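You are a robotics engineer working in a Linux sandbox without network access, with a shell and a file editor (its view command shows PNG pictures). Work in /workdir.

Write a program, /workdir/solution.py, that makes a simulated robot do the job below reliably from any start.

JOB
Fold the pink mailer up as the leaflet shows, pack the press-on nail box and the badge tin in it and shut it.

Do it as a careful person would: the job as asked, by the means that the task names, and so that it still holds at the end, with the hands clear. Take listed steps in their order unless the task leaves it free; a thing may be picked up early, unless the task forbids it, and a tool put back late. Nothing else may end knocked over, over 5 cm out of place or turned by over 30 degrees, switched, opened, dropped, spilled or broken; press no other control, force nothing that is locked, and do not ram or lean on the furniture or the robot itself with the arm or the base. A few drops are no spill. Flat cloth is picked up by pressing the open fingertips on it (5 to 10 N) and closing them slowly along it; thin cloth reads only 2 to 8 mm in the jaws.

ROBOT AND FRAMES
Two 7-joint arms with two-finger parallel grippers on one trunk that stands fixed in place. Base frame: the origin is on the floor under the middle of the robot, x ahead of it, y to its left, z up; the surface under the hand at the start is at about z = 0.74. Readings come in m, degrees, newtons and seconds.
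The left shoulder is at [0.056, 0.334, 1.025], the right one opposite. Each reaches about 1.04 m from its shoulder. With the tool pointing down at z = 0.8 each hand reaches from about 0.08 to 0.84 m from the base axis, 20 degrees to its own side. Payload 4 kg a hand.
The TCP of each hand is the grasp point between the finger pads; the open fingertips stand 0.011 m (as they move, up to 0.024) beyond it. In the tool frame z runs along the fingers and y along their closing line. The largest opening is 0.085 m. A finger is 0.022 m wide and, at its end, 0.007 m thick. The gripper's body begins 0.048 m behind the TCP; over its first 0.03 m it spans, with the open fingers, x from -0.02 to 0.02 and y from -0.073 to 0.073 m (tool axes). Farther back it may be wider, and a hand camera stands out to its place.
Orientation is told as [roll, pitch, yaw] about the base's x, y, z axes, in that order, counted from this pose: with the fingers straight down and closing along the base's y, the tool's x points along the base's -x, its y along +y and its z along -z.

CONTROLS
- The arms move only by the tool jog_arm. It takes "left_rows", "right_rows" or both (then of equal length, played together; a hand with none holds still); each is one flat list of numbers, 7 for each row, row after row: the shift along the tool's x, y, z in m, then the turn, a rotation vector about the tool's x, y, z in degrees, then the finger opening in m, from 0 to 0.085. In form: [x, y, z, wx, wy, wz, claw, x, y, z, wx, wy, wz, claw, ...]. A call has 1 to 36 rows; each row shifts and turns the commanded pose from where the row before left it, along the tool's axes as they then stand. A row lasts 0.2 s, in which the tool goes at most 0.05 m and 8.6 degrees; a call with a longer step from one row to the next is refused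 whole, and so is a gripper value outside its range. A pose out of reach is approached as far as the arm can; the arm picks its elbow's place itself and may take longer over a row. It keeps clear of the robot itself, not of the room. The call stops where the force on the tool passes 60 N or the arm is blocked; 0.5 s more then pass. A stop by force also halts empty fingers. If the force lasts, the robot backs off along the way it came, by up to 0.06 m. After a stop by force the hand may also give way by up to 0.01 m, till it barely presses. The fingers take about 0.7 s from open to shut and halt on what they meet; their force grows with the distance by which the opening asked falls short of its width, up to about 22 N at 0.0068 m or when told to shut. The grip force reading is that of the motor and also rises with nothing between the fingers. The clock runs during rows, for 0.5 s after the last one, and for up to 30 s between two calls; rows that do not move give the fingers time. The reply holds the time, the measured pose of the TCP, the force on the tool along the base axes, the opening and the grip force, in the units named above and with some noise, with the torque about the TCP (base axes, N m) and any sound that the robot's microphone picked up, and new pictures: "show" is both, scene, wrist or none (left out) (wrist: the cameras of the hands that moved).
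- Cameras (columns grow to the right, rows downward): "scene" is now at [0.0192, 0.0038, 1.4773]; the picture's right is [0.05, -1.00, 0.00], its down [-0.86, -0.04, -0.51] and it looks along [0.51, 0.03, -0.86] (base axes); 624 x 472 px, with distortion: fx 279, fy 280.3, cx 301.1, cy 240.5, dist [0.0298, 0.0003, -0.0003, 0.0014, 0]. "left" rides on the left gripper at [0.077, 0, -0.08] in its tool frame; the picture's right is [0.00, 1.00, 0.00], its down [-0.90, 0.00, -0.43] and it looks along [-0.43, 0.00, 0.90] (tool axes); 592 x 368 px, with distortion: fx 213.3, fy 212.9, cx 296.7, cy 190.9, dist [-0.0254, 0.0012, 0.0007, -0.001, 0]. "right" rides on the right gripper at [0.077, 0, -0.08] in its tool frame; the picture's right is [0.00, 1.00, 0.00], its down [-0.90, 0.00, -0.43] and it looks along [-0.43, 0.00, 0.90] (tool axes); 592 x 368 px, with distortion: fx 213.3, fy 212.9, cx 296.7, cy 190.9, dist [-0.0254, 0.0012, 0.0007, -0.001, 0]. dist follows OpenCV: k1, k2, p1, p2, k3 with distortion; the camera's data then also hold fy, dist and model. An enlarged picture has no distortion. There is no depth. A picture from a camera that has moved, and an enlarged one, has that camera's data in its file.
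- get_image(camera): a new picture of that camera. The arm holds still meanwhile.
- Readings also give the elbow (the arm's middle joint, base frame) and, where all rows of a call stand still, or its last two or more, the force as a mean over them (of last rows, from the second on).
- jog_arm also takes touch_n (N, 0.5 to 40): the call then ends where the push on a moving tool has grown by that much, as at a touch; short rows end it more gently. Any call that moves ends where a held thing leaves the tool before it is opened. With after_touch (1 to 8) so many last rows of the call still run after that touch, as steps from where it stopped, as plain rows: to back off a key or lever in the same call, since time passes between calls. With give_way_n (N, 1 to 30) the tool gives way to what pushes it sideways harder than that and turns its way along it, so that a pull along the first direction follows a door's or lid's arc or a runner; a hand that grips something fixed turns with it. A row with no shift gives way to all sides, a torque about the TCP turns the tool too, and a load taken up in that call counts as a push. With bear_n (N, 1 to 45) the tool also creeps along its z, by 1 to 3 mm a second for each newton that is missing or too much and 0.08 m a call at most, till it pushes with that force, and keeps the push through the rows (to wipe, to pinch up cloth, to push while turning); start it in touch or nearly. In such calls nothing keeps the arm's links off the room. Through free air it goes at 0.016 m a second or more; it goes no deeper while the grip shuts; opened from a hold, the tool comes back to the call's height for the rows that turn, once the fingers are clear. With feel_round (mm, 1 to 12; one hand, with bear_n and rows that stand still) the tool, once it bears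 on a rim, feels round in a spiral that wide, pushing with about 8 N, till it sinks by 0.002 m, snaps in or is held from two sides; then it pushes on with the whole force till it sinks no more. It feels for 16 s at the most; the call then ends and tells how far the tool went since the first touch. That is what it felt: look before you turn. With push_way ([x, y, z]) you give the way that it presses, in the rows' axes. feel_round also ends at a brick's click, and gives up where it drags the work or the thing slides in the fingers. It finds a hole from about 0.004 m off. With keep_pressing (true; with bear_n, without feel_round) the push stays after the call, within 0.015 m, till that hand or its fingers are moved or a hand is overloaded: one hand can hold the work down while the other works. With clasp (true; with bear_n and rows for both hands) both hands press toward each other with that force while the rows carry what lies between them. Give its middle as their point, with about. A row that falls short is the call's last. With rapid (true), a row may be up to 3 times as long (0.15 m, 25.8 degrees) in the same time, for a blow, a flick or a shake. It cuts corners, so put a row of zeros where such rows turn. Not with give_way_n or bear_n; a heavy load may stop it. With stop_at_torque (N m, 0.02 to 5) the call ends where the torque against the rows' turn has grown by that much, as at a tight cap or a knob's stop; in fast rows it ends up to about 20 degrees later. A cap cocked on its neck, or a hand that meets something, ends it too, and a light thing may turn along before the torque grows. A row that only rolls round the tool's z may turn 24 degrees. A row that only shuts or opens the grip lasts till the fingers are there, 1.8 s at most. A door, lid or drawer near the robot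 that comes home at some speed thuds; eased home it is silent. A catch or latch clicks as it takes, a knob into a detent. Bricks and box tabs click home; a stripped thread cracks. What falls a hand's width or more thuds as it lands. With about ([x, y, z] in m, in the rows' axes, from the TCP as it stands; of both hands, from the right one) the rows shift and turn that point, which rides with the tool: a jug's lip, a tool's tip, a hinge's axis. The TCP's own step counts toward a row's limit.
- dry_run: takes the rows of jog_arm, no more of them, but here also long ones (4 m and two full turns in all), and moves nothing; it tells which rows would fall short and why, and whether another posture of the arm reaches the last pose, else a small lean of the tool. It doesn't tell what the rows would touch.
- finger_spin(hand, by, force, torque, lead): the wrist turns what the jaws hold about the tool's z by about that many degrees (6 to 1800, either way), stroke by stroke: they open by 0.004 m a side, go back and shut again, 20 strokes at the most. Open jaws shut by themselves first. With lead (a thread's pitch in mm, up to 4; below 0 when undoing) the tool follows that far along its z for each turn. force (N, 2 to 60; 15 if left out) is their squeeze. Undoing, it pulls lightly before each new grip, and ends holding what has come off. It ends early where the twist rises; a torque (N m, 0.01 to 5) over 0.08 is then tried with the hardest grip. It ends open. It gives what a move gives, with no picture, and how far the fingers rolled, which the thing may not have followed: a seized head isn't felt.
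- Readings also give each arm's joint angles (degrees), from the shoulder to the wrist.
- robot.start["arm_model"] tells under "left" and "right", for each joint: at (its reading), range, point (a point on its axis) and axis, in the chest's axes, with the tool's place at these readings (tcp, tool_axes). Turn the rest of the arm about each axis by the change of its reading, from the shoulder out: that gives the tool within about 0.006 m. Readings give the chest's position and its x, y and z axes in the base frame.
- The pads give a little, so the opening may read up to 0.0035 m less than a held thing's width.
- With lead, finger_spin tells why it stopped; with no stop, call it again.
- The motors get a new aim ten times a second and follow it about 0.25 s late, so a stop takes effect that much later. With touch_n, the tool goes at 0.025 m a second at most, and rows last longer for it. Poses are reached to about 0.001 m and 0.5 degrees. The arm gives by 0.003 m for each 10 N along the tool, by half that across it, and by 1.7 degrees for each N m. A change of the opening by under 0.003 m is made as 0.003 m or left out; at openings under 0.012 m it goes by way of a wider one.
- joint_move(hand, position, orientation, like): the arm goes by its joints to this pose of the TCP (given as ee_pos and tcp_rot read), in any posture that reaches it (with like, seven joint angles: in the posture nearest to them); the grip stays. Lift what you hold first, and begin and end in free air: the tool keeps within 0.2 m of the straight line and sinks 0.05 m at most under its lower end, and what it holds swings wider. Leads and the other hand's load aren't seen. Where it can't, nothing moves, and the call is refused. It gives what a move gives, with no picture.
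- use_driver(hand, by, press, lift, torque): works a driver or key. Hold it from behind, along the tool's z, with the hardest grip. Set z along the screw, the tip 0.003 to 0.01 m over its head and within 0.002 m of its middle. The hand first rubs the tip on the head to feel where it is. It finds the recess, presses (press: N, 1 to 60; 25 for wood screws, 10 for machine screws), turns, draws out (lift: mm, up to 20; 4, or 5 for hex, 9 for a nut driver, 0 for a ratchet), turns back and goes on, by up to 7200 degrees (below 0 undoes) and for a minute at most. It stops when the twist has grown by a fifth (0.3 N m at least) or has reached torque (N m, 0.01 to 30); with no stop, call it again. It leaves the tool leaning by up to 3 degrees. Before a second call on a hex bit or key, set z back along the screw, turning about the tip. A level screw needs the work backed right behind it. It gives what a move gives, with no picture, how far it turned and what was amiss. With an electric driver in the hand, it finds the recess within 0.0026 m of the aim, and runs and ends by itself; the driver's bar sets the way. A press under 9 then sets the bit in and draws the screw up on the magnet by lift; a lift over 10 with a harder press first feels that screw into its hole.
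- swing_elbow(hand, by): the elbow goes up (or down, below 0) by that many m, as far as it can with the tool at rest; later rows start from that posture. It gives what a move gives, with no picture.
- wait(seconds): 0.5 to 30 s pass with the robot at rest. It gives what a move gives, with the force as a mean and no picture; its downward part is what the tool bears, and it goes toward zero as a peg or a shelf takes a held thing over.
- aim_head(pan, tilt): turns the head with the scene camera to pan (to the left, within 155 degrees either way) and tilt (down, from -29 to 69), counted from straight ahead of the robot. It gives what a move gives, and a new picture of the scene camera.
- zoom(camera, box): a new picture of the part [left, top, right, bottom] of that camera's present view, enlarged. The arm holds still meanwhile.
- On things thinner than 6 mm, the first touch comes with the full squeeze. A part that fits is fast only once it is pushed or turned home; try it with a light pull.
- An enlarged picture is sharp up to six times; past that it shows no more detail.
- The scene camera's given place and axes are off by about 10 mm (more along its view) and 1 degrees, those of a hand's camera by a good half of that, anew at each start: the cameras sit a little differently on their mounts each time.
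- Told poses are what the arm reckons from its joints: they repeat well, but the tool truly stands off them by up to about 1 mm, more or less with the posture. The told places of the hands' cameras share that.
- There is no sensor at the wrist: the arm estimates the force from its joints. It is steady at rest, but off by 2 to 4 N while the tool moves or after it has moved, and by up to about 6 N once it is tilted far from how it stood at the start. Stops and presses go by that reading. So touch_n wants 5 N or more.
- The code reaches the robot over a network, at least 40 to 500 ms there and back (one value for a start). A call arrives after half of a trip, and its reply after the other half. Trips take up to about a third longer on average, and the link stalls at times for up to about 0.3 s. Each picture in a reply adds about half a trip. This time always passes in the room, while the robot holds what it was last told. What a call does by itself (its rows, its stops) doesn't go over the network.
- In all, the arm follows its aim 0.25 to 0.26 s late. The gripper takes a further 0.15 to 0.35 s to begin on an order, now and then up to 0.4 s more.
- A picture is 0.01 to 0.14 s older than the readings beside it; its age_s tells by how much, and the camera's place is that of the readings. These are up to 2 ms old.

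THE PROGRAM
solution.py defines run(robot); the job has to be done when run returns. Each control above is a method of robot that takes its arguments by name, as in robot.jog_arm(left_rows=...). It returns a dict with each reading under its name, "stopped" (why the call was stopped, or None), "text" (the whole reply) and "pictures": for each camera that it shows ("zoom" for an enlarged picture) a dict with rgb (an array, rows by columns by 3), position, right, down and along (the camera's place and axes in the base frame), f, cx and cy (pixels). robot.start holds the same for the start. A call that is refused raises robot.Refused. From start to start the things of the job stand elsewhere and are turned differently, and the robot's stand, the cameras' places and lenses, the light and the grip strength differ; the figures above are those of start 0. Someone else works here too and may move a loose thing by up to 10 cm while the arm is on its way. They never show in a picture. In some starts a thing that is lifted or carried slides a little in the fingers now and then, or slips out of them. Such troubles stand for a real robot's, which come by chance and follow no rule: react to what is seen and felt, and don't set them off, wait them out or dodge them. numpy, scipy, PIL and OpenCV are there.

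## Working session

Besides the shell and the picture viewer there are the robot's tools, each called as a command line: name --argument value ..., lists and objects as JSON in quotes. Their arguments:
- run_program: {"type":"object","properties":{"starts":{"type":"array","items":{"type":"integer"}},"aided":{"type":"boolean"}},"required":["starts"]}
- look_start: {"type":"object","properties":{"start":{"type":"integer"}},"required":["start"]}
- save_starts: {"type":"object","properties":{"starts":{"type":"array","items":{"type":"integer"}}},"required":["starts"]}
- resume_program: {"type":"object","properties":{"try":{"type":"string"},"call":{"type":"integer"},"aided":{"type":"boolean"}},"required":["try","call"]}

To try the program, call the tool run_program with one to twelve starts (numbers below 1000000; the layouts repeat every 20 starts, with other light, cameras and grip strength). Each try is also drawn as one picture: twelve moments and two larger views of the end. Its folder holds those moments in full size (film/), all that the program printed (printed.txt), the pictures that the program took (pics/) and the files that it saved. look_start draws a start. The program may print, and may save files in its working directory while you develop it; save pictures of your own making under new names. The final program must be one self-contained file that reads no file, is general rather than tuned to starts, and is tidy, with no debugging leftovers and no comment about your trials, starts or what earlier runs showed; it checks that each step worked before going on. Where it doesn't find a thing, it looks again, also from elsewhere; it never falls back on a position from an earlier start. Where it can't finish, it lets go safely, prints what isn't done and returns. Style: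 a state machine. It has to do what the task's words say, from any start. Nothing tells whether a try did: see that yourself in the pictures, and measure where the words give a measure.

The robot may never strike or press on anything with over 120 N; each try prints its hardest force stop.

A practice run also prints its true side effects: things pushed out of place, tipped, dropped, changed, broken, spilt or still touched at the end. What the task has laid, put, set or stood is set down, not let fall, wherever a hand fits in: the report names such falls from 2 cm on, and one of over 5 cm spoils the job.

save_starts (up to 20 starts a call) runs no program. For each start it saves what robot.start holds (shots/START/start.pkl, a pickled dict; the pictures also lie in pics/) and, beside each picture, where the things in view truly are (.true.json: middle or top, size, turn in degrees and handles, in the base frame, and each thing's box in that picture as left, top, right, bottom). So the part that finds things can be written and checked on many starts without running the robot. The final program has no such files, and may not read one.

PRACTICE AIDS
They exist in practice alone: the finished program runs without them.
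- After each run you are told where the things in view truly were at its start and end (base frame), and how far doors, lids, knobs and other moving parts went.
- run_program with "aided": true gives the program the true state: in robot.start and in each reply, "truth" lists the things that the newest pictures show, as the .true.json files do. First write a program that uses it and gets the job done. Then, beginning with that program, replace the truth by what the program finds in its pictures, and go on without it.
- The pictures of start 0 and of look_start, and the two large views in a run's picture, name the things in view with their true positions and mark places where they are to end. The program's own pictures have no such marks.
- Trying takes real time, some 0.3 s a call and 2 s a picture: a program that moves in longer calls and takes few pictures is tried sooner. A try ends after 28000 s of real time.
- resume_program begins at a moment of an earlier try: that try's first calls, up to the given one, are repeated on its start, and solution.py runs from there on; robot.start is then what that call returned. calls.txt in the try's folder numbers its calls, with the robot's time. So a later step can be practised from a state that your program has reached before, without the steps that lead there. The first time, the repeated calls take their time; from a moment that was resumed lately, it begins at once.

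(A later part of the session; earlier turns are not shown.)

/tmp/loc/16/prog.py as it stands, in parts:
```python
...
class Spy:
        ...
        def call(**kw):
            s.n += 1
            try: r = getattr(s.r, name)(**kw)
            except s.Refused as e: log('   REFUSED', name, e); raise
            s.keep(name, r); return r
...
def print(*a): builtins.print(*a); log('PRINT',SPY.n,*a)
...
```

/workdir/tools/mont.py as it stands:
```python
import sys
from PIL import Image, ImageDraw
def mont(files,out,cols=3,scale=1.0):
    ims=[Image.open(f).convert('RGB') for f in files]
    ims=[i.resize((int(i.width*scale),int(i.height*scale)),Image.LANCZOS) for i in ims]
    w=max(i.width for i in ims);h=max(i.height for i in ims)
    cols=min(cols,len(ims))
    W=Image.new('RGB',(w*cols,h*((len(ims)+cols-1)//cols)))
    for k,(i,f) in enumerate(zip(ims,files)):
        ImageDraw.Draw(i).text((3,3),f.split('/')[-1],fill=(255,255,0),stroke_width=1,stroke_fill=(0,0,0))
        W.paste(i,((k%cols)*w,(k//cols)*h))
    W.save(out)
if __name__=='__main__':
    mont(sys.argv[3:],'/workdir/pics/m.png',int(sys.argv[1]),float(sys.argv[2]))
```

```bash
cd /workdir; cat > tools/calls.py <<'E'
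import sys,json,numpy as np
np.set_printoptions(precision=1,suppress=True,linewidth=200)
run,a,b=sys.argv[1],int(sys.argv[2]),int(sys.argv[3]); hands=sys.argv[4].split(',') if len(sys.argv)>4 else ['left','right']
ab=lambda n:''.join(w[0] for w in n.replace('pink mailer ','').replace('lid wing','wing').split()).upper()
for l in open(f'/workdir/runs/{run}/calls.jsonl'):
    c=json.loads(l)
    if a<=c['n']<=b:
        s=f"{c['n']} {c['call']} {c.get('t')}"
        for h in hands:
            if h+'_ee_pos' in c: s+=f" | {np.array(c[h+'_ee_pos'])*1000-[0,0,740]} F{np.array(c[h+'_contact_force'])} o{c[h+'_opening']*1000:.1f}"
        T=c.get('truth') or []
        s+=' '+' '.join(f"{ab(t['name'])}={t['now']:.0f}" for t in T if 'now' in t and abs(t['now'])>1.5)
        print(s)
E
python tools/calls.py 033_start1 67 109 left
```

```text
67 zoom None RFE=-16 LFE=-16
68 zoom None RFE=-16 LFE=-16
69 zoom None RFE=-16 LFE=-16
70 jog_arm 145.2 | [264.6 274.2 221.9] F[ 0.8 -2.9 -2.7] o0.0 RFE=-16 FW=86 LFE=-16
71 zoom None RFE=-16 FW=86 LFE=-16
72 jog_arm 146.9 | [264.5 274.2 221.9] F[ 0.4 -2.9 -2.7] o0.0 RFE=-16 FW=86 LFE=-16
73 jog_arm 148.2 | [264.1 274.2 222. ] F[ 0.6 -2.8 -2.8] o0.0 RFE=-16 FW=86 LFE=-16
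74 zoom None RFE=-16 FW=86 LFE=-16
75 jog_arm 151.9 | [601.9  31.2  23.2] F[ 1.4 -3.5 -0.4] o56.1 RFE=-16 FW=86
76 jog_arm 153.9 | [589.7  30.1  20.3] F[ 8.6 -3.3  1.1] o56.1 RFE=-16 FW=86
77 jog_arm 154.8 | [589.8  30.1  20.2] F[ 4.5 -1.6  1.9] o56.1 RFE=-16 FW=86
78 jog_arm 156.8 | [589.3  26.4  28.9] F[ 1.4 -4.6  0.6] o56.1 RFE=-16 FW=86
79 jog_arm 159.3 | [587.8  29.7  21.6] F[ 4.4 -2.   1.5] o55.8 RFE=-16 FW=86
80 jog_arm 162.5 | [554.8  26.4 125.8] F[ 7.4 -0.1 -0.3] o56.1 TF=6 RFE=-16 L=22 FW=86 BW=14
81 jog_arm 170.4 | [275.3 -10.3 174.8] F[ 2.4 -3.4 -1.6] o56.1 RFE=-16 FW=86 LFE=-16 L=4
82 jog_arm 172.9 | [229.8 -15.5 128.2] F[ 3.2 -2.4 -1.7] o56.1 RFE=-16 FW=86 LFE=-16 L=4
83 wait 175.7 | [229.4 -15.5 128.3] F[ 3.3 -2.5 -1.7] o56.1 RFE=-16 FW=86 LFE=-16 L=4
84 jog_arm 181.2 | [406.1 206.4 262.9] F[ 1.7 -2.3 -1.5] o56.1 RFE=-16 FW=86 L=4 LFE=-16
85 jog_arm 185.9 | [264.1 273.4 222. ] F[ 2.2 -2.5 -0.3] o0.0 LFE=-16 RFE=-16
86 jog_arm 189.2 | [379.  420.5 257.6] F[-0.5 -1.9 -0.6] o0.0 RFE=-16 LFE=-16
87 zoom None RFE=-16 LFE=-16
88 jog_arm 191.4 | [378.9 420.6 257.5] F[-0.6 -1.8 -0.7] o0.0 RFE=-16 LFE=-16
89 zoom None RFE=-16 LFE=-16
90 zoom None RFE=-16 LFE=-16
91 zoom None RFE=-16 LFE=-16
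92 jog_arm 199.8 | [262.6 274.1 223.5] F[ 1.5 -0.9 -2. ] o0.0 RFE=-16 FW=86 L=4 LFE=-16
93 zoom None RFE=-16 FW=86 L=4 LFE=-16
94 jog_arm 201.3 | [262.6 274.1 223.5] F[ 2.1 -1.2 -2.2] o0.0 RFE=-16 FW=86 L=4 LFE=-16
95 jog_arm 202.6 | [262.2 274.1 223.6] F[ 1.9 -1.1 -2.3] o0.0 RFE=-16 FW=86 L=4 LFE=-16
96 zoom None RFE=-16 FW=86 L=4 LFE=-16
97 jog_arm 206.3 | [600.6  33.9  23.7] F[ 0.6 -1.9 -0.4] o56.4 RFE=-16 L=4 FW=86
98 jog_arm 208.2 | [588.4  32.4  20.2] F[ 8.1 -2.1  0.2] o56.8 RFE=-16 L=4 FW=86
99 jog_arm 209.2 | [588.3  32.4  20.1] F[ 6.3 -1.7  0.5] o56.8 RFE=-16 L=4 FW=86
100 jog_arm 211.1 | [587.9  27.9  29.9] F[ 1.9 -1.2 -1.6] o56.4 RFE=-16 L=8 FW=86
101 jog_arm 213.7 | [585.9  31.1  21.9] F[ 5.3 -2.5 -2.1] o56.4 RFE=-16 L=7 FW=86
102 jog_arm 216.9 | [551.   25.9 125.7] F[ 4.7 -1.9 -4.1] o56.4 TF=4 RFE=-16 L=22 FW=86 BW=16
103 jog_arm 224.8 | [273.6  -9.8 175.5] F[ 3.6 -2.4  0.2] o56.4 TF=4 RFE=-16 L=23 FW=86 BW=108 LFE=-16
104 jog_arm 228.0 | [229.1 -15.8 128.7] F[ 2.5 -2.6  0.9] o56.4 TF=3 RFE=-16 L=22 FW=86 BW=130 LFE=-16
105 wait 230.7 | [229.1 -15.8 128.7] F[ 2.3 -2.6  0.7] o56.4 TF=3 RFE=-16 L=21 FW=86 BW=130 LFE=-16
106 jog_arm 235.4 | [403.8 208.3 264.6] F[ 3.3 -3.  -1.1] o56.4 RFE=-16 FW=86 BW=72 L=12
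107 jog_arm 239.4 | [263.6 273.9 223.3] F[ 1.5 -3.   0.8] o0.0 LFE=-16 RFE=-16
108 jog_arm 242.8 | [379.5 420.  258.3] F[ 1.6 -1.5 -1.4] o0.0 RFE=-16 LFE=-16
109 zoom None RFE=-16 LFE=-16
```

```bash
cd /workdir; python tools/calls.py 033_start16 166 202 left;  python tools/calls.py 033_start8 85 98 left; python tools/calls.py 033_start9 152 165 left; grep -n "def lid_up\|def lift_lid\|def raise" -A22 dev/st.py | head -70
```

```text
166 jog_arm 303.6 | [366.8 276.3 224.3] F[3.5 0.2 0.6] o0.0 RFE=-11 FW=84 LFE=-11
167 zoom None RFE=-11 FW=84 LFE=-11
168 jog_arm 307.3 | [695.7  20.9  26.9] F[2.1 1.5 0.2] o56.8 RFE=-11 FW=84
169 jog_arm 309.2 | [682.3  21.   21.5] F[ 7.5 -1.2  0. ] o56.4 RFE=-11 FW=84
170 jog_arm 310.1 | [682.1  21.1  21.7] F[ 7.1 -1.  -0.1] o56.8 RFE=-11 FW=84
171 jog_arm 311.9 | [678.2  17.8  29.9] F[ 2.  -1.2  0.6] o56.8 RFE=-11 FW=84
172 jog_arm 314.4 | [676.   20.   23.8] F[ 1.3 -1.9  3. ] o56.8 RFE=-11 FW=84
173 jog_arm 317.6 | [640.3  23.2 125.5] F[2.2 0.3 0. ] o56.8 RFE=-11 FW=84
174 jog_arm 325.5 | [360.8   2.4 173.2] F[ 3.3 -0.9  2.3] o56.8 RFE=-11 FW=84 LFE=-11
175 jog_arm 327.8 | [315.1  -4.8 125.8] F[ 2.8 -1.6  2.1] o56.8 RFE=-11 FW=84 LFE=-11
176 wait 330.5 | [315.4  -4.7 126.2] F[ 2.8 -1.6  2.1] o56.8 RFE=-11 FW=84 LFE=-11
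177 jog_arm 335.9 | [498.8 218.7 248.4] F[ 3.5 -1.9  1.3] o56.8 RFE=-11 FW=84 LFE=-11
178 jog_arm 340.5 | [363.  289.5 201.9] F[2.9 1.2 0.6] o0.0 LFE=-11 RFE=-11
179 jog_arm 343.8 | [376.2 435.  227.4] F[ 2.6 -1.   0.9] o0.0 LFE=-11 RFE=-11
180 zoom None LFE=-11 RFE=-11
181 jog_arm 345.9 | [376.1 435.  227.4] F[ 2.7 -0.9  0.9] o0.0 LFE=-11 RFE=-11
182 zoom None LFE=-11 RFE=-11
183 zoom None LFE=-11 RFE=-11
184 zoom None LFE=-11 RFE=-11
185 jog_arm 353.8 | [360.7 289.3 201.6] F[1.6 0.4 0.4] o0.0 RFE=-11 FW=84 LFE=-11
186 zoom None RFE=-11 FW=84 LFE=-11
187 jog_arm 355.1 | [360.6 289.3 201.6] F[1.7 0.3 0.4] o0.0 RFE=-11 FW=84 LFE=-11
188 jog_arm 356.4 | [360.8 289.4 201.9] F[ 2.   0.4 -0.3] o0.0 RFE=-11 FW=84 LFE=-11
189 zoom None RFE=-11 FW=84 LFE=-11
190 jog_arm 360.1 | [693.1  25.6  23.9] F[ 0.9  0.3 -0.4] o56.0 RFE=-11 FW=84
191 jog_arm 361.9 | [681.   24.   20.9] F[ 8.9 -0.3  3. ] o56.0 RFE=-11 FW=84
192 jog_arm 362.9 | [680.6  24.6  20.6] F[10.2  0.3  2.7] o56.0 RFE=-11 FW=84
193 jog_arm 365.0 | [678.6  21.2  29.3] F[5.5 1.  1.8] o56.0 RFE=-11 L=2 FW=84 BW=2
194 jog_arm 367.5 | [677.6  25.2  22. ] F[7.2 0.2 1. ] o55.6 RFE=-11 L=3 FW=84 BW=3
195 jog_arm 370.5 | [639.1  24.5 124.6] F[ 7.5 -3.3  1.9] o56.4 TF=5 RFE=-11 L=14 FW=84 BW=24
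196 jog_arm 378.5 | [359.5   2.2 172.2] F[ 3.7 -0.4  0.7] o56.0 TF=3 RFE=-11 L=9 FW=84 BW=119 LFE=-11
197 jog_arm 380.7 | [315.5  -4.  125.4] F[ 4.4 -0.4  2.9] o56.0 TF=3 RBE=-2 RFE=-11 L=14 FW=84 BW=136 LFE=-11
198 wait 383.5 | [315.5  -4.  125.7] F[ 4.  -0.1  2.9] o56.0 TF=3 RBE=-4 RFE=-11 L=12 FW=84 BW=137 LFE=-11
199 jog_arm 388.9 | [496.3 219.1 248.9] F[ 2.8  0.6 -0.8] o56.0 RFE=-11 FW=84 BW=75
200 jog_arm 393.5 | [361.6 288.6 202.4] F[3.4 0.1 0. ] o0.0 LFE=-11 RFE=-11
201 jog_arm 396.8 | [376.1 434.6 227.3] F[1.2 1.8 0.8] o0.0 LFE=-11 RFE=-11
202 zoom None LFE=-11 RFE=-11
85 zoom None RFE=-14 FW=85 LFE=-14
86 jog_arm 179.0 | [663.5  27.7  23.3] F[-0.8  0.6  2.5] o56.0 RFE=-14 FW=85
87 jog_arm 181.1 | [650.   27.1  19.9] F[ 6.  -0.2  2.5] o56.0 RFE=-14 FW=85
88 jog_arm 182.1 | [649.8  27.3  19.9] F[5.6 0.1 2.4] o56.0 RFE=-14 FW=85
89 jog_arm 184.2 | [649.4  23.6  29.6] F[3.  2.2 0.4] o56.0 RFE=-14 L=3 FW=85 BW=3
90 jog_arm 186.9 | [646.7  25.8  21.5] F[2.3 0.9 1.1] o56.0 RFE=-14 L=3 FW=85 BW=3
91 jog_arm 190.2 | [611.1  21.7 125. ] F[1.7 0.4 0.5] o56.0 TF=5 RFE=-14 L=14 FW=85 BW=23
92 jog_arm 198.3 | [333.5 -10.3 176.1] F[0.4 1.5 2.3] o56.0 TF=3 RFE=-14 L=9 FW=85 BW=118 LFE=-14
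93 jog_arm 200.8 | [288.3 -15.2 129.3] F[0.6 0.6 2.6] o56.0 TF=3 RBE=-2 RFE=-14 L=12 FW=85 BW=136 LFE=-14
94 wait 203.7 | [288.3 -15.2 129.5] F[0.1 1.  2.8] o56.0 TF=3 RBE=-3 RFE=-14 L=12 FW=85 BW=137 LFE=-14
95 jog_arm 208.8 | [466.5 206.4 262.2] F[-0.3  0.1  1.5] o56.0 RFE=-14 FW=85 BW=75
96 jog_arm 212.8 | [328.6 274.  221.5] F[-0.6  0.9  2.3] o0.0 LFE=-14 RFE=-14
97 jog_arm 216.3 | [379.8 419.8 255.6] F[-0.7  1.   1.5] o0.0 LFE=-14 RFE=-14
98 zoom None LFE=-14 RFE=-14
152 zoom None RFE=-17 FW=86 LFE=-17
153 jog_arm 280.2 | [614.9  29.9  23.2] F[-0.8 -0.4  0.7] o56.9 RFE=-17 FW=86
154 jog_arm 282.1 | [601.6  28.5  19.2] F[ 5.8 -0.1  4. ] o56.9 RFE=-17 FW=86
155 jog_arm 282.9 | [601.6  28.5  19.2] F[5.6 0.1 4.1] o56.9 RFE=-17 FW=86
156 jog_arm 284.7 | [601.1  25.   28.4] F[2.1 1.  1.7] o56.9 RFE=-17 L=3 FW=86 BW=3
157 jog_arm 287.1 | [598.3  28.1  21.3] F[ 1.9 -0.4  0.7] o56.9 RFE=-17 L=3 FW=86 BW=3
158 jog_arm 290.1 | [563.4  23.6 124.5] F[ 1.6  0.3 -0.1] o56.9 TF=4 RFE=-17 L=14 FW=86 BW=23
159 jog_arm 297.9 | [285.8  -9.  175.5] F[0.  0.6 1.8] o56.9 TF=3 RFE=-17 L=9 FW=86 BW=118 LFE=-17
160 jog_arm 300.1 | [240.5 -14.1 129.4] F[ 0.5 -0.8  1.1] o56.9 TF=3 RBE=-2 RFE=-17 L=12 FW=86 BW=136 LFE=-17
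161 wait 302.7 | [240.3 -14.2 129.6] F[ 0.8 -0.1  0.5] o56.9 TF=3 RBE=-3 RFE=-17 L=11 FW=86 BW=136 LFE=-17
162 jog_arm 307.4 | [418.3 207.8 263. ] F[0.3 1.4 0.8] o56.9 RFE=-17 FW=86 BW=74
163 jog_arm 311.2 | [280.  274.8 222.6] F[-0.5  0.  -1.2] o0.0 LFE=-17 RFE=-17
164 jog_arm 314.4 | [379.8 420.4 256.7] F[-0.7  1.2  1.1] o0.0 LFE=-17 RFE=-17
165 zoom None RFE=-17 LFE=-17
```

```bash
cd /workdir; python tools/calls.py 033_start1 247 252 right | cut -c1-200; python tools/calls.py 033_start1 263 277 left | cut -c1-200; python tools/calls.py 033_start1 72 82 right | cut -c1-100; sed -n 264,270p runs/033_start1/calls.txt | cut -c1-150; ls runs/033_start1/pics | sed -n '1,12p' | tr '\n' ' '; ls runs/033_start1/film
```

```text
247 zoom None RW=6 LOW=49 ROW=48 LFE=92 RFE=89 LBE=86 RBE=84
248 zoom None RW=6 LOW=49 ROW=48 LFE=92 RFE=89 LBE=86 RBE=84
249 jog_arm 567.5 | [451.4 -23.5 103.1] F[ 0.8 -1.2  1.6] o0.0 L=10 RW=6 BW=84 FW=87 RBE=84 RFE=89 ROW=48 LFE=92
250 zoom None L=10 RW=6 BW=84 FW=87 RBE=84 RFE=89 ROW=48 LFE=92
251 jog_arm 569.0 | [451.9 -22.6  39. ] F[ 1.6 -2.  -0.7] o0.0 BW=84 FW=87 RBE=84 RFE=89 ROW=48 L=10 RW=6 LFE=92 LBE=86 LOW=49
252 jog_arm 570.3 | [451.8 -22.9  27.5] F[-3.9 -6.  22.7] o0.0 BW=84 FW=87 RBE=84 RFE=89 ROW=48 L=10 RW=6 LFE=92 LBE=86 LOW=49
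263 zoom None RW=6 LWT=81 ROW=48 LOW=90 LFE=89 LIW=98 RFE=88 LBE=89 RBE=84
264 zoom None RW=6 LWT=81 ROW=48 LOW=90 LFE=89 LIW=98 RFE=88 LBE=89 RBE=84
265 zoom None RW=6 LWT=81 ROW=48 LOW=90 LFE=89 LIW=98 RFE=88 LBE=89 RBE=84
266 jog_arm 600.7 | [448.2  32.4 102.5] F[ 0.9 -0.2  7.2] o0.0 LFE=89 LWT=81 FW=88 LIW=98 LOW=90 L=46 LBE=89 TF=6 BW=88 RFE=88 RBE=84
267 zoom None LFE=89 LWT=81 FW=88 LIW=98 LOW=90 L=46 LBE=89 TF=6 BW=88 RFE=88 RBE=84
268 jog_arm 606.2 | [380.7 421.4 257.1] F[ 2.  -2.8 -1.8] o0.0 RW=6 ROW=46 RFE=88 LWT=81 RBE=84 LOW=90 LFE=89 LIW=98 LBE=89
269 jog_arm 607.2 | [380.8 421.  256.9] F[ 1.8 -2.7 -1.7] o0.0 RW=6 ROW=46 RFE=88 LWT=81 RBE=84 LOW=90 LFE=89 LIW=98 LBE=89
270 zoom None RW=6 ROW=46 RFE=88 LWT=81 RBE=84 LOW=90 LFE=89 LIW=98 LBE=89
271 zoom None RW=6 ROW=46 RFE=88 LWT=81 RBE=84 LOW=90 LFE=89 LIW=98 LBE=89
272 zoom None RW=6 ROW=46 RFE=88 LWT=81 RBE=84 LOW=90 LFE=89 LIW=98 LBE=89
273 jog_arm 613.7 | [452.6  17.3  99.5] F[ 1.2 -3.1  2.4] o0.0 L=22 LWT=81 LIW=98 FW=88 LOW=90 LFE=89 BW=89 LBE=89 RW=6 RFE=88
274 zoom None L=22 LWT=81 LIW=98 FW=88 LOW=90 LFE=89 BW=89 LBE=89 RW=6 RFE=88
275 jog_arm 615.2 | [455.   16.7  48.5] F[-0.6 -1.7 24.4] o0.0 FW=81 LFE=90 LIW=102 LWT=77 L=75 LOW=90 TF=-46 LBE=90 BW=81 RFE=88 RBE=84
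276 jog_arm 616.7 | [455.9  16.7  49.6] F[-0.4 -3.7  3.9] o0.0 FW=81 LFE=90 LIW=102 LWT=77 L=73 LOW=90 TF=-45 LBE=90 BW=81 RFE=88 RBE=84
277 jog_arm 618.0 | [455.4  15.8  48.3] F[ 3.1  1.3 27.2] o0.0 FW=81 LFE=90 LIW=102 LWT=77 L=75 LOW=90 TF=-52 LW=-2 LBE=90 BW=81 RFE=88 RBE=84
72 jog_arm 146.9 | [ 319.8 -128.9   29.1] F[-0.8 -0.7  1.6] o0.0 RFE=-16 FW=86 LFE=-16
73 jog_arm 148.2 | [ 319.2 -130.1   23.2] F[-0.4 -8.8 44.1] o0.0 RFE=-16 FW=86 LFE=-16
74 zoom None RFE=-16 FW=86 LFE=-16
75 jog_arm 151.9 | [ 319.2 -130.1   23.2] F[-0.5 -8.5 44.2] o0.0 RFE=-16 FW=86
76 jog_arm 153.9 | [ 319.2 -130.1   23.2] F[-0.5 -8.2 44.2] o0.0 RFE=-16 FW=86
77 jog_arm 154.8 | [ 319.2 -130.    23.2] F[-0.3 -8.3 44.2] o0.0 RFE=-16 FW=86
78 jog_arm 156.8 | [ 319.1 -130.    23.2] F[-0.5 -7.7 44.2] o0.0 RFE=-16 FW=86
79 jog_arm 159.3 | [ 319.2 -130.    23.2] F[-0.3 -7.7 44.1] o0.0 RFE=-16 FW=86
80 jog_arm 162.5 | [ 319.1 -129.9   23.2] F[-0.2 -7.7 43.9] o0.0 TF=6 RFE=-16 L=22 FW=86 BW=14
81 jog_arm 170.4 | [ 319.  -129.8   23.2] F[ 0.7 -6.9 42.8] o0.0 RFE=-16 FW=86 LFE=-16 L=4
82 jog_arm 172.9 | [ 319.  -129.8   23.2] F[ 0.8 -6.7 42.7] o0.0 RFE=-16 FW=86 LFE=-16 L=4
264 595.1 s zoom
265 595.6 s zoom
266 600.7 s jog_arm
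267 601.0 s zoom
268 606.2 s jog_arm
269 607.2 s jog_arm
270 607.4 s zoom
000_left.json 000_left.png 000_right.json 000_right.png 000_scene.json 000_scene.png 006_scene.json 006_scene.png 007_zoom.json 007_zoom.png 008_zoom.json 008_zoom.png 00_0s.png
01_23s.png
02_64s.png
03_91s.png
04_117s.png
05_154s.png
06_225s.png
07_284s.png
08_354s.png
09_443s.png
10_614s.png
11_710s.png
```

```bash
cd /workdir; ls runs/033_start1/pics/*.png | wc -l; grep -c -E "zoom|get_image|aim_head" runs/033_start1/calls.txt; cat > tools/pc.sh <<'E'
# pc.sh RUN call... -> picture files of these calls
d=/workdir/runs/$1; shift; for c in "$@"; do i=$(awk -v c=$c '$1<=c && ($4=="zoom"||$4=="get_image"||$4=="aim_head")' $d/calls.txt | wc -l); ls $d/pics/*.png | grep -v /000_ | sed -n "${i}p"; done
E
sh tools/pc.sh 033_start1 250 263 267 270; python tools/mont.py 2 0.9 $(sh tools/pc.sh 033_start1 250 263 267 270)
```

```text
112
109
/workdir/runs/033_start1/pics/293_zoom.png
/workdir/runs/033_start1/pics/307_zoom.png
/workdir/runs/033_start1/pics/311_zoom.png
/workdir/runs/033_start1/pics/314_zoom.png
```

View /workdir/pics/m.png

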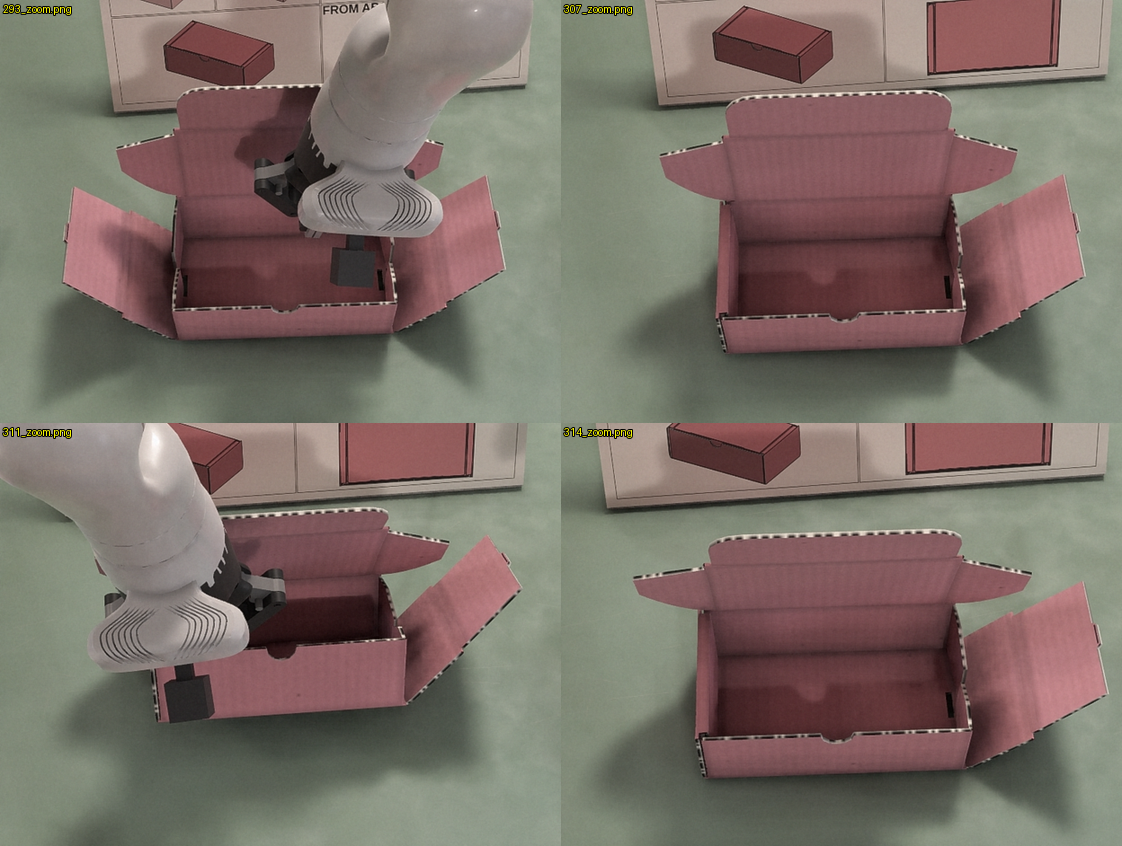

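```bash
cd /workdir; python tools/calls.py 033_start16 30 58 | grep jog | cut -c1-140;  python tools/calls.py 033_start8 41 47 | grep jog | cut -c1-140; grep -A1 PLACE runs/033_start9/log.txt | grep look | head -9 | cut -c1-50;  python tools/calls.py 033_start8 346 379 right | cut -c1-170; grep -n "def tuck" -A14 dev/st.py
```

```text
30 jog_arm 61.1 | [620.3 124.4  77.1] F[1.9 0.3 0.7] o0.0 | [622.  -62.4  79.2] F[ 1.3 -1.8 -0.6] o0.0 
32 jog_arm 63.2 | [620.4 124.4  32.8] F[ 4.1 -1.6  1.5] o0.0 | [621.2 -61.5  34. ] F[-0.5 -1.9  0.2] o0.0 
33 jog_arm 64.3 | [620.7 124.5  25.6] F[2.8 0.5 4.9] o0.0 | [621.7 -61.4  26.7] F[ 0.9 -1.   3.6] o0.0 
34 jog_arm 67.4 | [485.9  83.2  25.6] F[4.3 1.8 5.6] o0.0 | [ 486.2 -103.3   26.6] F[ 1.9 -0.7  4.4] o0.0 
35 jog_arm 68.6 | [484.   82.3  87.1] F[2.  0.7 0.5] o0.0 | [ 486.1 -103.2   89.2] F[-1.  -2.2 -0.7] o0.0 
36 jog_arm 71.8 | [379.7 420.  255.9] F[3.7 0.5 0.6] o0.0 | [ 381.5 -419.6  257.8] F[ 0.5  0.5 -0.3] o0.0 
40 jog_arm 77.7 | [565.4  72.   77. ] F[ 1.1 -1.1  0.5] o0.0 | [460.6 -79.3  78.9] F[ 0.9 -1.5  1.1] o0.0 
42 jog_arm 79.1 | [565.6  73.   32.4] F[ 2.4 -0.3  0.3] o0.0 | [460.1 -79.2  33.1] F[-0.1 -1.3  0.2] o0.0 
43 jog_arm 80.2 | [566.   72.9  25.1] F[0.2 0.2 4.7] o0.0 | [461.1 -79.5  26.8] F[-0.3 -1.9  5.6] o0.0 
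44 jog_arm 83.5 | [469.1  77.5  25.5] F[3.4 3.2 4.6] o0.0 | [575.1 -76.   26.6] F[-2.8 -3.8  3. ] o0.0 
45 jog_arm 84.7 | [468.1  77.   87.7] F[ 2.4 -0.5  0. ] o0.0 | [575.  -74.4  89.3] F[-0.2 -1.8 -1.6] o0.0 
46 jog_arm 88.6 | [380.9 420.2 255.6] F[ 2.2  0.1 -0.9] o0.0 | [ 380.1 -418.9  257.9] F[-0.6  0.3  0.1] o0.0 
51 jog_arm 96.7 | [555.7  66.   79.1] F[4.3 1.1 0.5] o0.0 | [453.2 -86.   78.8] F[-0.6 -2.   0.2] o0.0 
53 jog_arm 98.0 | [555.9  65.4  33.6] F[3.5 1.5 0.9] o0.0 | [453.2 -86.   33. ] F[ 0.5 -0.7  1.2] o0.0 
54 jog_arm 99.1 | [555.4  65.6  25.5] F[3.2 1.2 4.5] o0.0 | [453.5 -86.5  26.4] F[-0.2 -0.9  5.5] o0.0 
55 jog_arm 102.3 | [468.3  80.3  26.2] F[3.9 1.7 5.1] o0.0 | [577.7 -73.7  26.8] F[-1.6 -3.   4.9] o0.0 
56 jog_arm 104.2 | [468.4  79.5  87.7] F[ 2.3 -0.7  0.7] o0.0 | [577.7 -72.7  88.7] F[-0.6 -0.5 -0.7] o0.0 
57 jog_arm 108.1 | [379.9 420.1 255.7] F[ 0.9 -1.2  0.1] o0.0 | [ 379.3 -419.1  257. ] F[1.3 0.5 0.2] o0.0 
41 jog_arm 86.7 | [455.4 143.1  77.2] F[-0.5  0.   1.7] o0.0 | [481.1 -41.1  78.4] F[1.4 0.1 0.5] o0.0 
43 jog_arm 88.7 | [455.3 143.2  32. ] F[-0.3  0.3  2.2] o0.0 | [480.5 -41.2  34. ] F[-0.1  0.3  0.8] o0.0 
44 jog_arm 90.0 | [455.5 144.   26.2] F[-2.2  3.7  9.8] o0.0 | [481.5 -41.8  26.4] F[ 1.  -1.2  4.5] o0.0 
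45 jog_arm 93.3 | [468.6  76.7  26.5] F[-2.1  4.6  9.1] o0.0 | [ 445.2 -107.9   26.5] F[1.7 1.6 3.6] o0.0 
46 jog_arm 94.5 | [467.7  75.8  86.4] F[ 0.9 -0.1  0.6] o0.0 | [ 445.3 -109.    89.3] F[ 0.4 -0.6 -0.3] o0.0 
47 jog_arm 98.1 | [379.7 420.6 255.3] F[-0.1 -0.7  0.7] o0.0 | [ 380.5 -419.7  257.1] F[ 0.5 -0.5  0.1] o0.0 
  look 48 90.7 [402.8 -16.3  35.3] err [0.9 0.6 0.
  look 60 110.6 [408.6 -46.8   9.1] err [0.5 0.2 0
  look 70 124.6 [365.2 -34.8   9.8] err [ 1.1  0.4
  look 82 154.0 [379.9 -36.5 -12.3] err [0.9 0.4 0
  look 94 173.8 [367.6 -34.1 -32. ] err [0.7 0.2 0
  look 106 196.0 [348.3 -20.9 -70.2] err [0.9 0.1 
  look 116 210.6 [369.3   1.2 -89.4] err [0.7 0.2 
  look 145 266.9 [329.5  10.8 -83.5] err [ 1.5 -0.
  look 188 375.6 [445.5   3.  -89.3] err [1.2 0.3 
346 zoom None LW=98 RW=103 LWT=81 RWT=81 LOW=90 LFE=89 RFE=89 ROW=90 LIW=98 RIW=98 LBE=89 RBE=89
347 zoom None LW=98 RW=103 LWT=81 RWT=81 LOW=90 LFE=89 RFE=89 ROW=90 LIW=98 RIW=98 LBE=89 RBE=89
348 jog_arm 802.6 | [498.8   1.1 260.1] F[ 0.7 -0.2  1.4] o50.4 RW=103 LW=98 LWT=81 RWT=81 BW=89 LBE=89 RBE=89 LIW=98 RIW=98 FW=90
349 zoom None RW=103 LW=98 LWT=81 RWT=81 BW=89 LBE=89 RBE=89 LIW=98 RIW=98 FW=90
350 jog_arm 805.6 | [499.    0.5 199.7] F[ 0.9 -0.5  1. ] o4.8 RW=103 LW=98 BW=89 RWT=81 LWT=81 RBE=89 LBE=89 RIW=98 LIW=98 FW=90
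351 jog_arm 810.3 | [444.8   0.5 150.1] F[-1.9 -0.4  4.9] o3.2 TF=82 L=16 RW=103 LW=98 FW=90 LWT=81 RWT=81 BW=91 LIW=98 RIW=98 LFE=89 RFE=89
352 wait 814.1 | [445.    0.3 149.6] F[-1.7  0.3  4.6] o2.8 TF=82 L=16 RW=103 LW=98 FW=90 LWT=81 RWT=81 BW=91 LIW=98 RIW=98 LFE=89 RFE=89
353 jog_arm 818.8 | [ 419.1 -150.8  235.5] F[-1.4  2.4  3.1] o30.0 RW=103 TF=46 RWT=81 L=5 RFE=89 ROW=90 RIW=98 RBE=90 FW=90 LW=98 BW=91 LWT=81
354 jog_arm 823.1 | [ 381.5 -420.8  255. ] F[ 0.9 -0.4  1.3] o0.0 RW=103 LW=98 RWT=81 LWT=81 RFE=89 ROW=90 LFE=89 LOW=90 RIW=98 LIW=98 RBE=90 LBE=90
355 joint_move 832.6 | [ 379.9 -419.6  256.3] F[ 0.6 -0.6 -0.1] o0.0 RW=103 LW=98 RWT=81 LWT=81 RFE=89 ROW=90 LFE=89 LOW=90 RIW=98 LIW=98 RBE=90 LBE=90
356 zoom None RW=103 LW=98 RWT=81 LWT=81 RFE=89 ROW=90 LFE=89 LOW=90 RIW=98 LIW=98 RBE=90 LBE=90
357 zoom None RW=103 LW=98 RWT=81 LWT=81 RFE=89 ROW=90 LFE=89 LOW=90 RIW=98 LIW=98 RBE=90 LBE=90
358 jog_arm 837.1 | [408.4 -31.5 134.8] F[ 1.5 -0.4  0.7] o30.0 TF=45 RW=103 FW=90 L=3 RWT=81 RFE=89 RIW=98 ROW=90 LW=98 RBE=90 BW=90 LWT=81
359 zoom None TF=45 RW=103 FW=90 L=3 RWT=81 RFE=89 RIW=98 ROW=90 LW=98 RBE=90 BW=90 LWT=81
360 jog_arm 840.8 | [410.7 -31.8  52.3] F[-0.9 -0.1  1.4] o2.8 FW=90 RFE=89 RIW=98 RWT=81 ROW=90 RBE=89 RW=103 BW=90 L=3 LFE=89 LIW=98 LWT=81
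361 jog_arm 842.0 | [391.6 -29.9  52.5] F[ 1.4 -0.4  0.7] o2.8 FW=90 RFE=89 RIW=98 RWT=81 ROW=90 RBE=89 RW=103 BW=90 L=3 LFE=89 LIW=98 LWT=81
362 jog_arm 845.7 | [ 390.7 -200.7  175. ] F[0.7 0.6 0.4] o30.0 RW=103 RWT=81 RFE=89 ROW=90 RIW=98 RBE=90 TF=42 L=3 FW=90 BW=90 LW=98 LWT=81
363 jog_arm 847.6 | [ 379.8 -419.5  256.3] F[0.9 0.7 1.7] o0.0 LW=98 RW=103 LWT=81 RWT=81 LOW=90 LFE=89 RFE=89 ROW=90 LIW=98 RIW=98 LBE=90 RBE=90
364 zoom None LW=98 RW=103 LWT=81 RWT=81 LOW=90 LFE=89 RFE=89 ROW=90 LIW=98 RIW=98 LBE=90 RBE=90
365 zoom None LW=98 RW=103 LWT=81 RWT=81 LOW=90 LFE=89 RFE=89 ROW=90 LIW=98 RIW=98 LBE=90 RBE=90
366 jog_arm 853.9 | [492.8   0.3 244. ] F[ 0.3  0.3 -0.1] o49.6 TF=42 LW=98 LWT=81 L=3 LBE=90 LOW=90 LIW=98 RW=103 LFE=89 RWT=81 BW=90 RIW=98
367 zoom None TF=42 LW=98 LWT=81 L=3 LBE=90 LOW=90 LIW=98 RW=103 LFE=89 RWT=81 BW=90 RIW=98
368 jog_arm 856.3 | [492.7   0.6 244. ] F[ 0.4  0.  -0.5] o49.6 BW=90 TF=42 LBE=90 L=3 LW=98 LIW=98 LOW=90 LWT=81 LFE=89 FW=90 RBE=90 RW=103
369 jog_arm 858.6 | [492.7   0.6 244. ] F[ 0.3  0.2 -0.5] o49.6 BW=90 LBE=90 TF=42 LIW=98 LOW=90 LWT=81 LW=98 L=3 LFE=89 FW=90 RBE=90 RW=103
370 jog_arm 859.6 | [495.9   0.2 210.1] F[ 2.  -0.5  0. ] o49.6 TF=42 BW=90 LBE=90 LIW=98 LOW=90 LWT=81 LW=98 L=3 LFE=89 RW=103 FW=90 RBE=90
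371 jog_arm 863.5 | [424.4   0.1 115.5] F[-1.5  1.2  4.9] o37.6 TF=116 L=50 BW=91 LBE=90 LIW=98 LOW=90 LWT=81 LW=98 FW=90 RW=103 LFE=89 RWT=81
372 jog_arm 865.3 | [413.2  -0.1  96.1] F[-2.8 -0.2  7.2] o38.0 TF=111 L=66 BW=91 LBE=90 FW=90 LIW=98 LW=98 LOW=90 LWT=81 RW=103 RWT=81 LFE=89
373 jog_arm 868.0 | [404.9   0.2  89.9] F[ 0.7 -0.2  3.2] o55.6 L=83 TF=96 BW=91 FW=89 LBE=90 LW=98 LIW=98 LOW=90 LWT=81 RW=103 RWT=81 RFE=89
374 jog_arm 869.6 | [404.8   0.   81.5] F[1.3 0.  4.4] o55.6 L=92 FW=89 TF=88 BW=91 LBE=90 LW=98 LIW=98 LOW=90 LWT=81 RW=103 RWT=81 RFE=89
375 wait 872.5 | [405.3   0.   81.3] F[1.7 0.  4.7] o55.6 L=92 FW=89 TF=88 BW=91 LBE=90 LW=98 LIW=98 LOW=90 LWT=81 RW=103 RWT=81 RFE=89
376 jog_arm 874.8 | [405.1  -0.3 146.7] F[ 0.7 -0.4 -0.6] o55.2 BW=91 LBE=90 LW=98 LIW=98 LOW=90 LWT=81 L=92 LFE=89 FW=89 TF=88 RWT=81 RW=103
377 jog_arm 878.3 | [ 428.4 -269.1  223.8] F[ 1.6  1.1 -0.6] o0.0 LWT=81 RWT=81 LOW=90 ROW=90 LFE=89 LIW=98 RFE=89 LW=98 RIW=98 LBE=90 RW=103 RBE=90
378 jog_arm 881.7 | [ 380.9 -420.8  257. ] F[0.5 1.3 0.6] o0.0 LWT=81 RWT=81 LOW=90 LFE=89 RFE=89 ROW=90 LIW=98 RIW=98 LBE=90 LW=98 RBE=90 RW=103
379 zoom None LWT=81 RWT=81 LOW=90 LFE=89 RFE=89 ROW=90 LIW=98 RIW=98 LBE=90 LW=98 RBE=90 RW=103
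134:def tuckframe(lam,phi): return lidframe(lam)@frame(V(0,99.9,0),rot(X,phi))
135:def tuck(b,s):
136-    pic=lambda t:b.look(t,p=(0,0.03,0.1),half=0.2); H=HAND[s]
137-    def w(phi,r,o,lam=0):
138-        T=tuckframe(lam,phi); return at((T@V(0,r,0,1))[:3],T[:3,:3]@axes(V(0,-1,0),-s*X),o)
139-    b.go(H,[shift(w(0,80,50),[s*150,-50,0]),w(0,80,50),w(0,16,50),w(0,16,4),0.004,0.004]); b.st(H); pic('grip')
140-    b.go(H,[w(a,16,4,8) for a in range(15,96,10)],v=0.06); wait(b,3); b.st(H); pic('pinch')
141-    b.go(H,[w(a,16,4,(a-55)/5) for a in range(85,54,-10)]+[w(55,16,30),0.03,w(55,75,30)]); pic('rel')
142-def shutpose(s,lam,phi,r=36,o=None,lean=0):
143-    T=tuckframe(lam,phi); B=(T@V(0,r,-1.4,1))[:3]; L=lidframe(lam); n=L[:3,2]; e=rot(X,lean)@Y
144-    if o is None: o=min(((L[:3,3]-B)@n-1.4)/(n@e),70)
145-    return at(B+e*o/2,tool(0,-lean,-s*X),o)
146-def shut(b,s):
147-    pic=lambda t:b.look(t,p=(0,0.0,0.07),half=0.17); H=HAND[s]; w=lambda *q,**k:shutpose(s,*q,**k)
148-    b.go(H,[shift(w(0,55,o=50),[0,0,40]),shift(w(0,55,o=50),[0,3,6])])
149-    b.go(H,[w(10,70,o=50),w(18,88,o=46),w(25,105)],v=0.05); b.st(H); pic('25')
```

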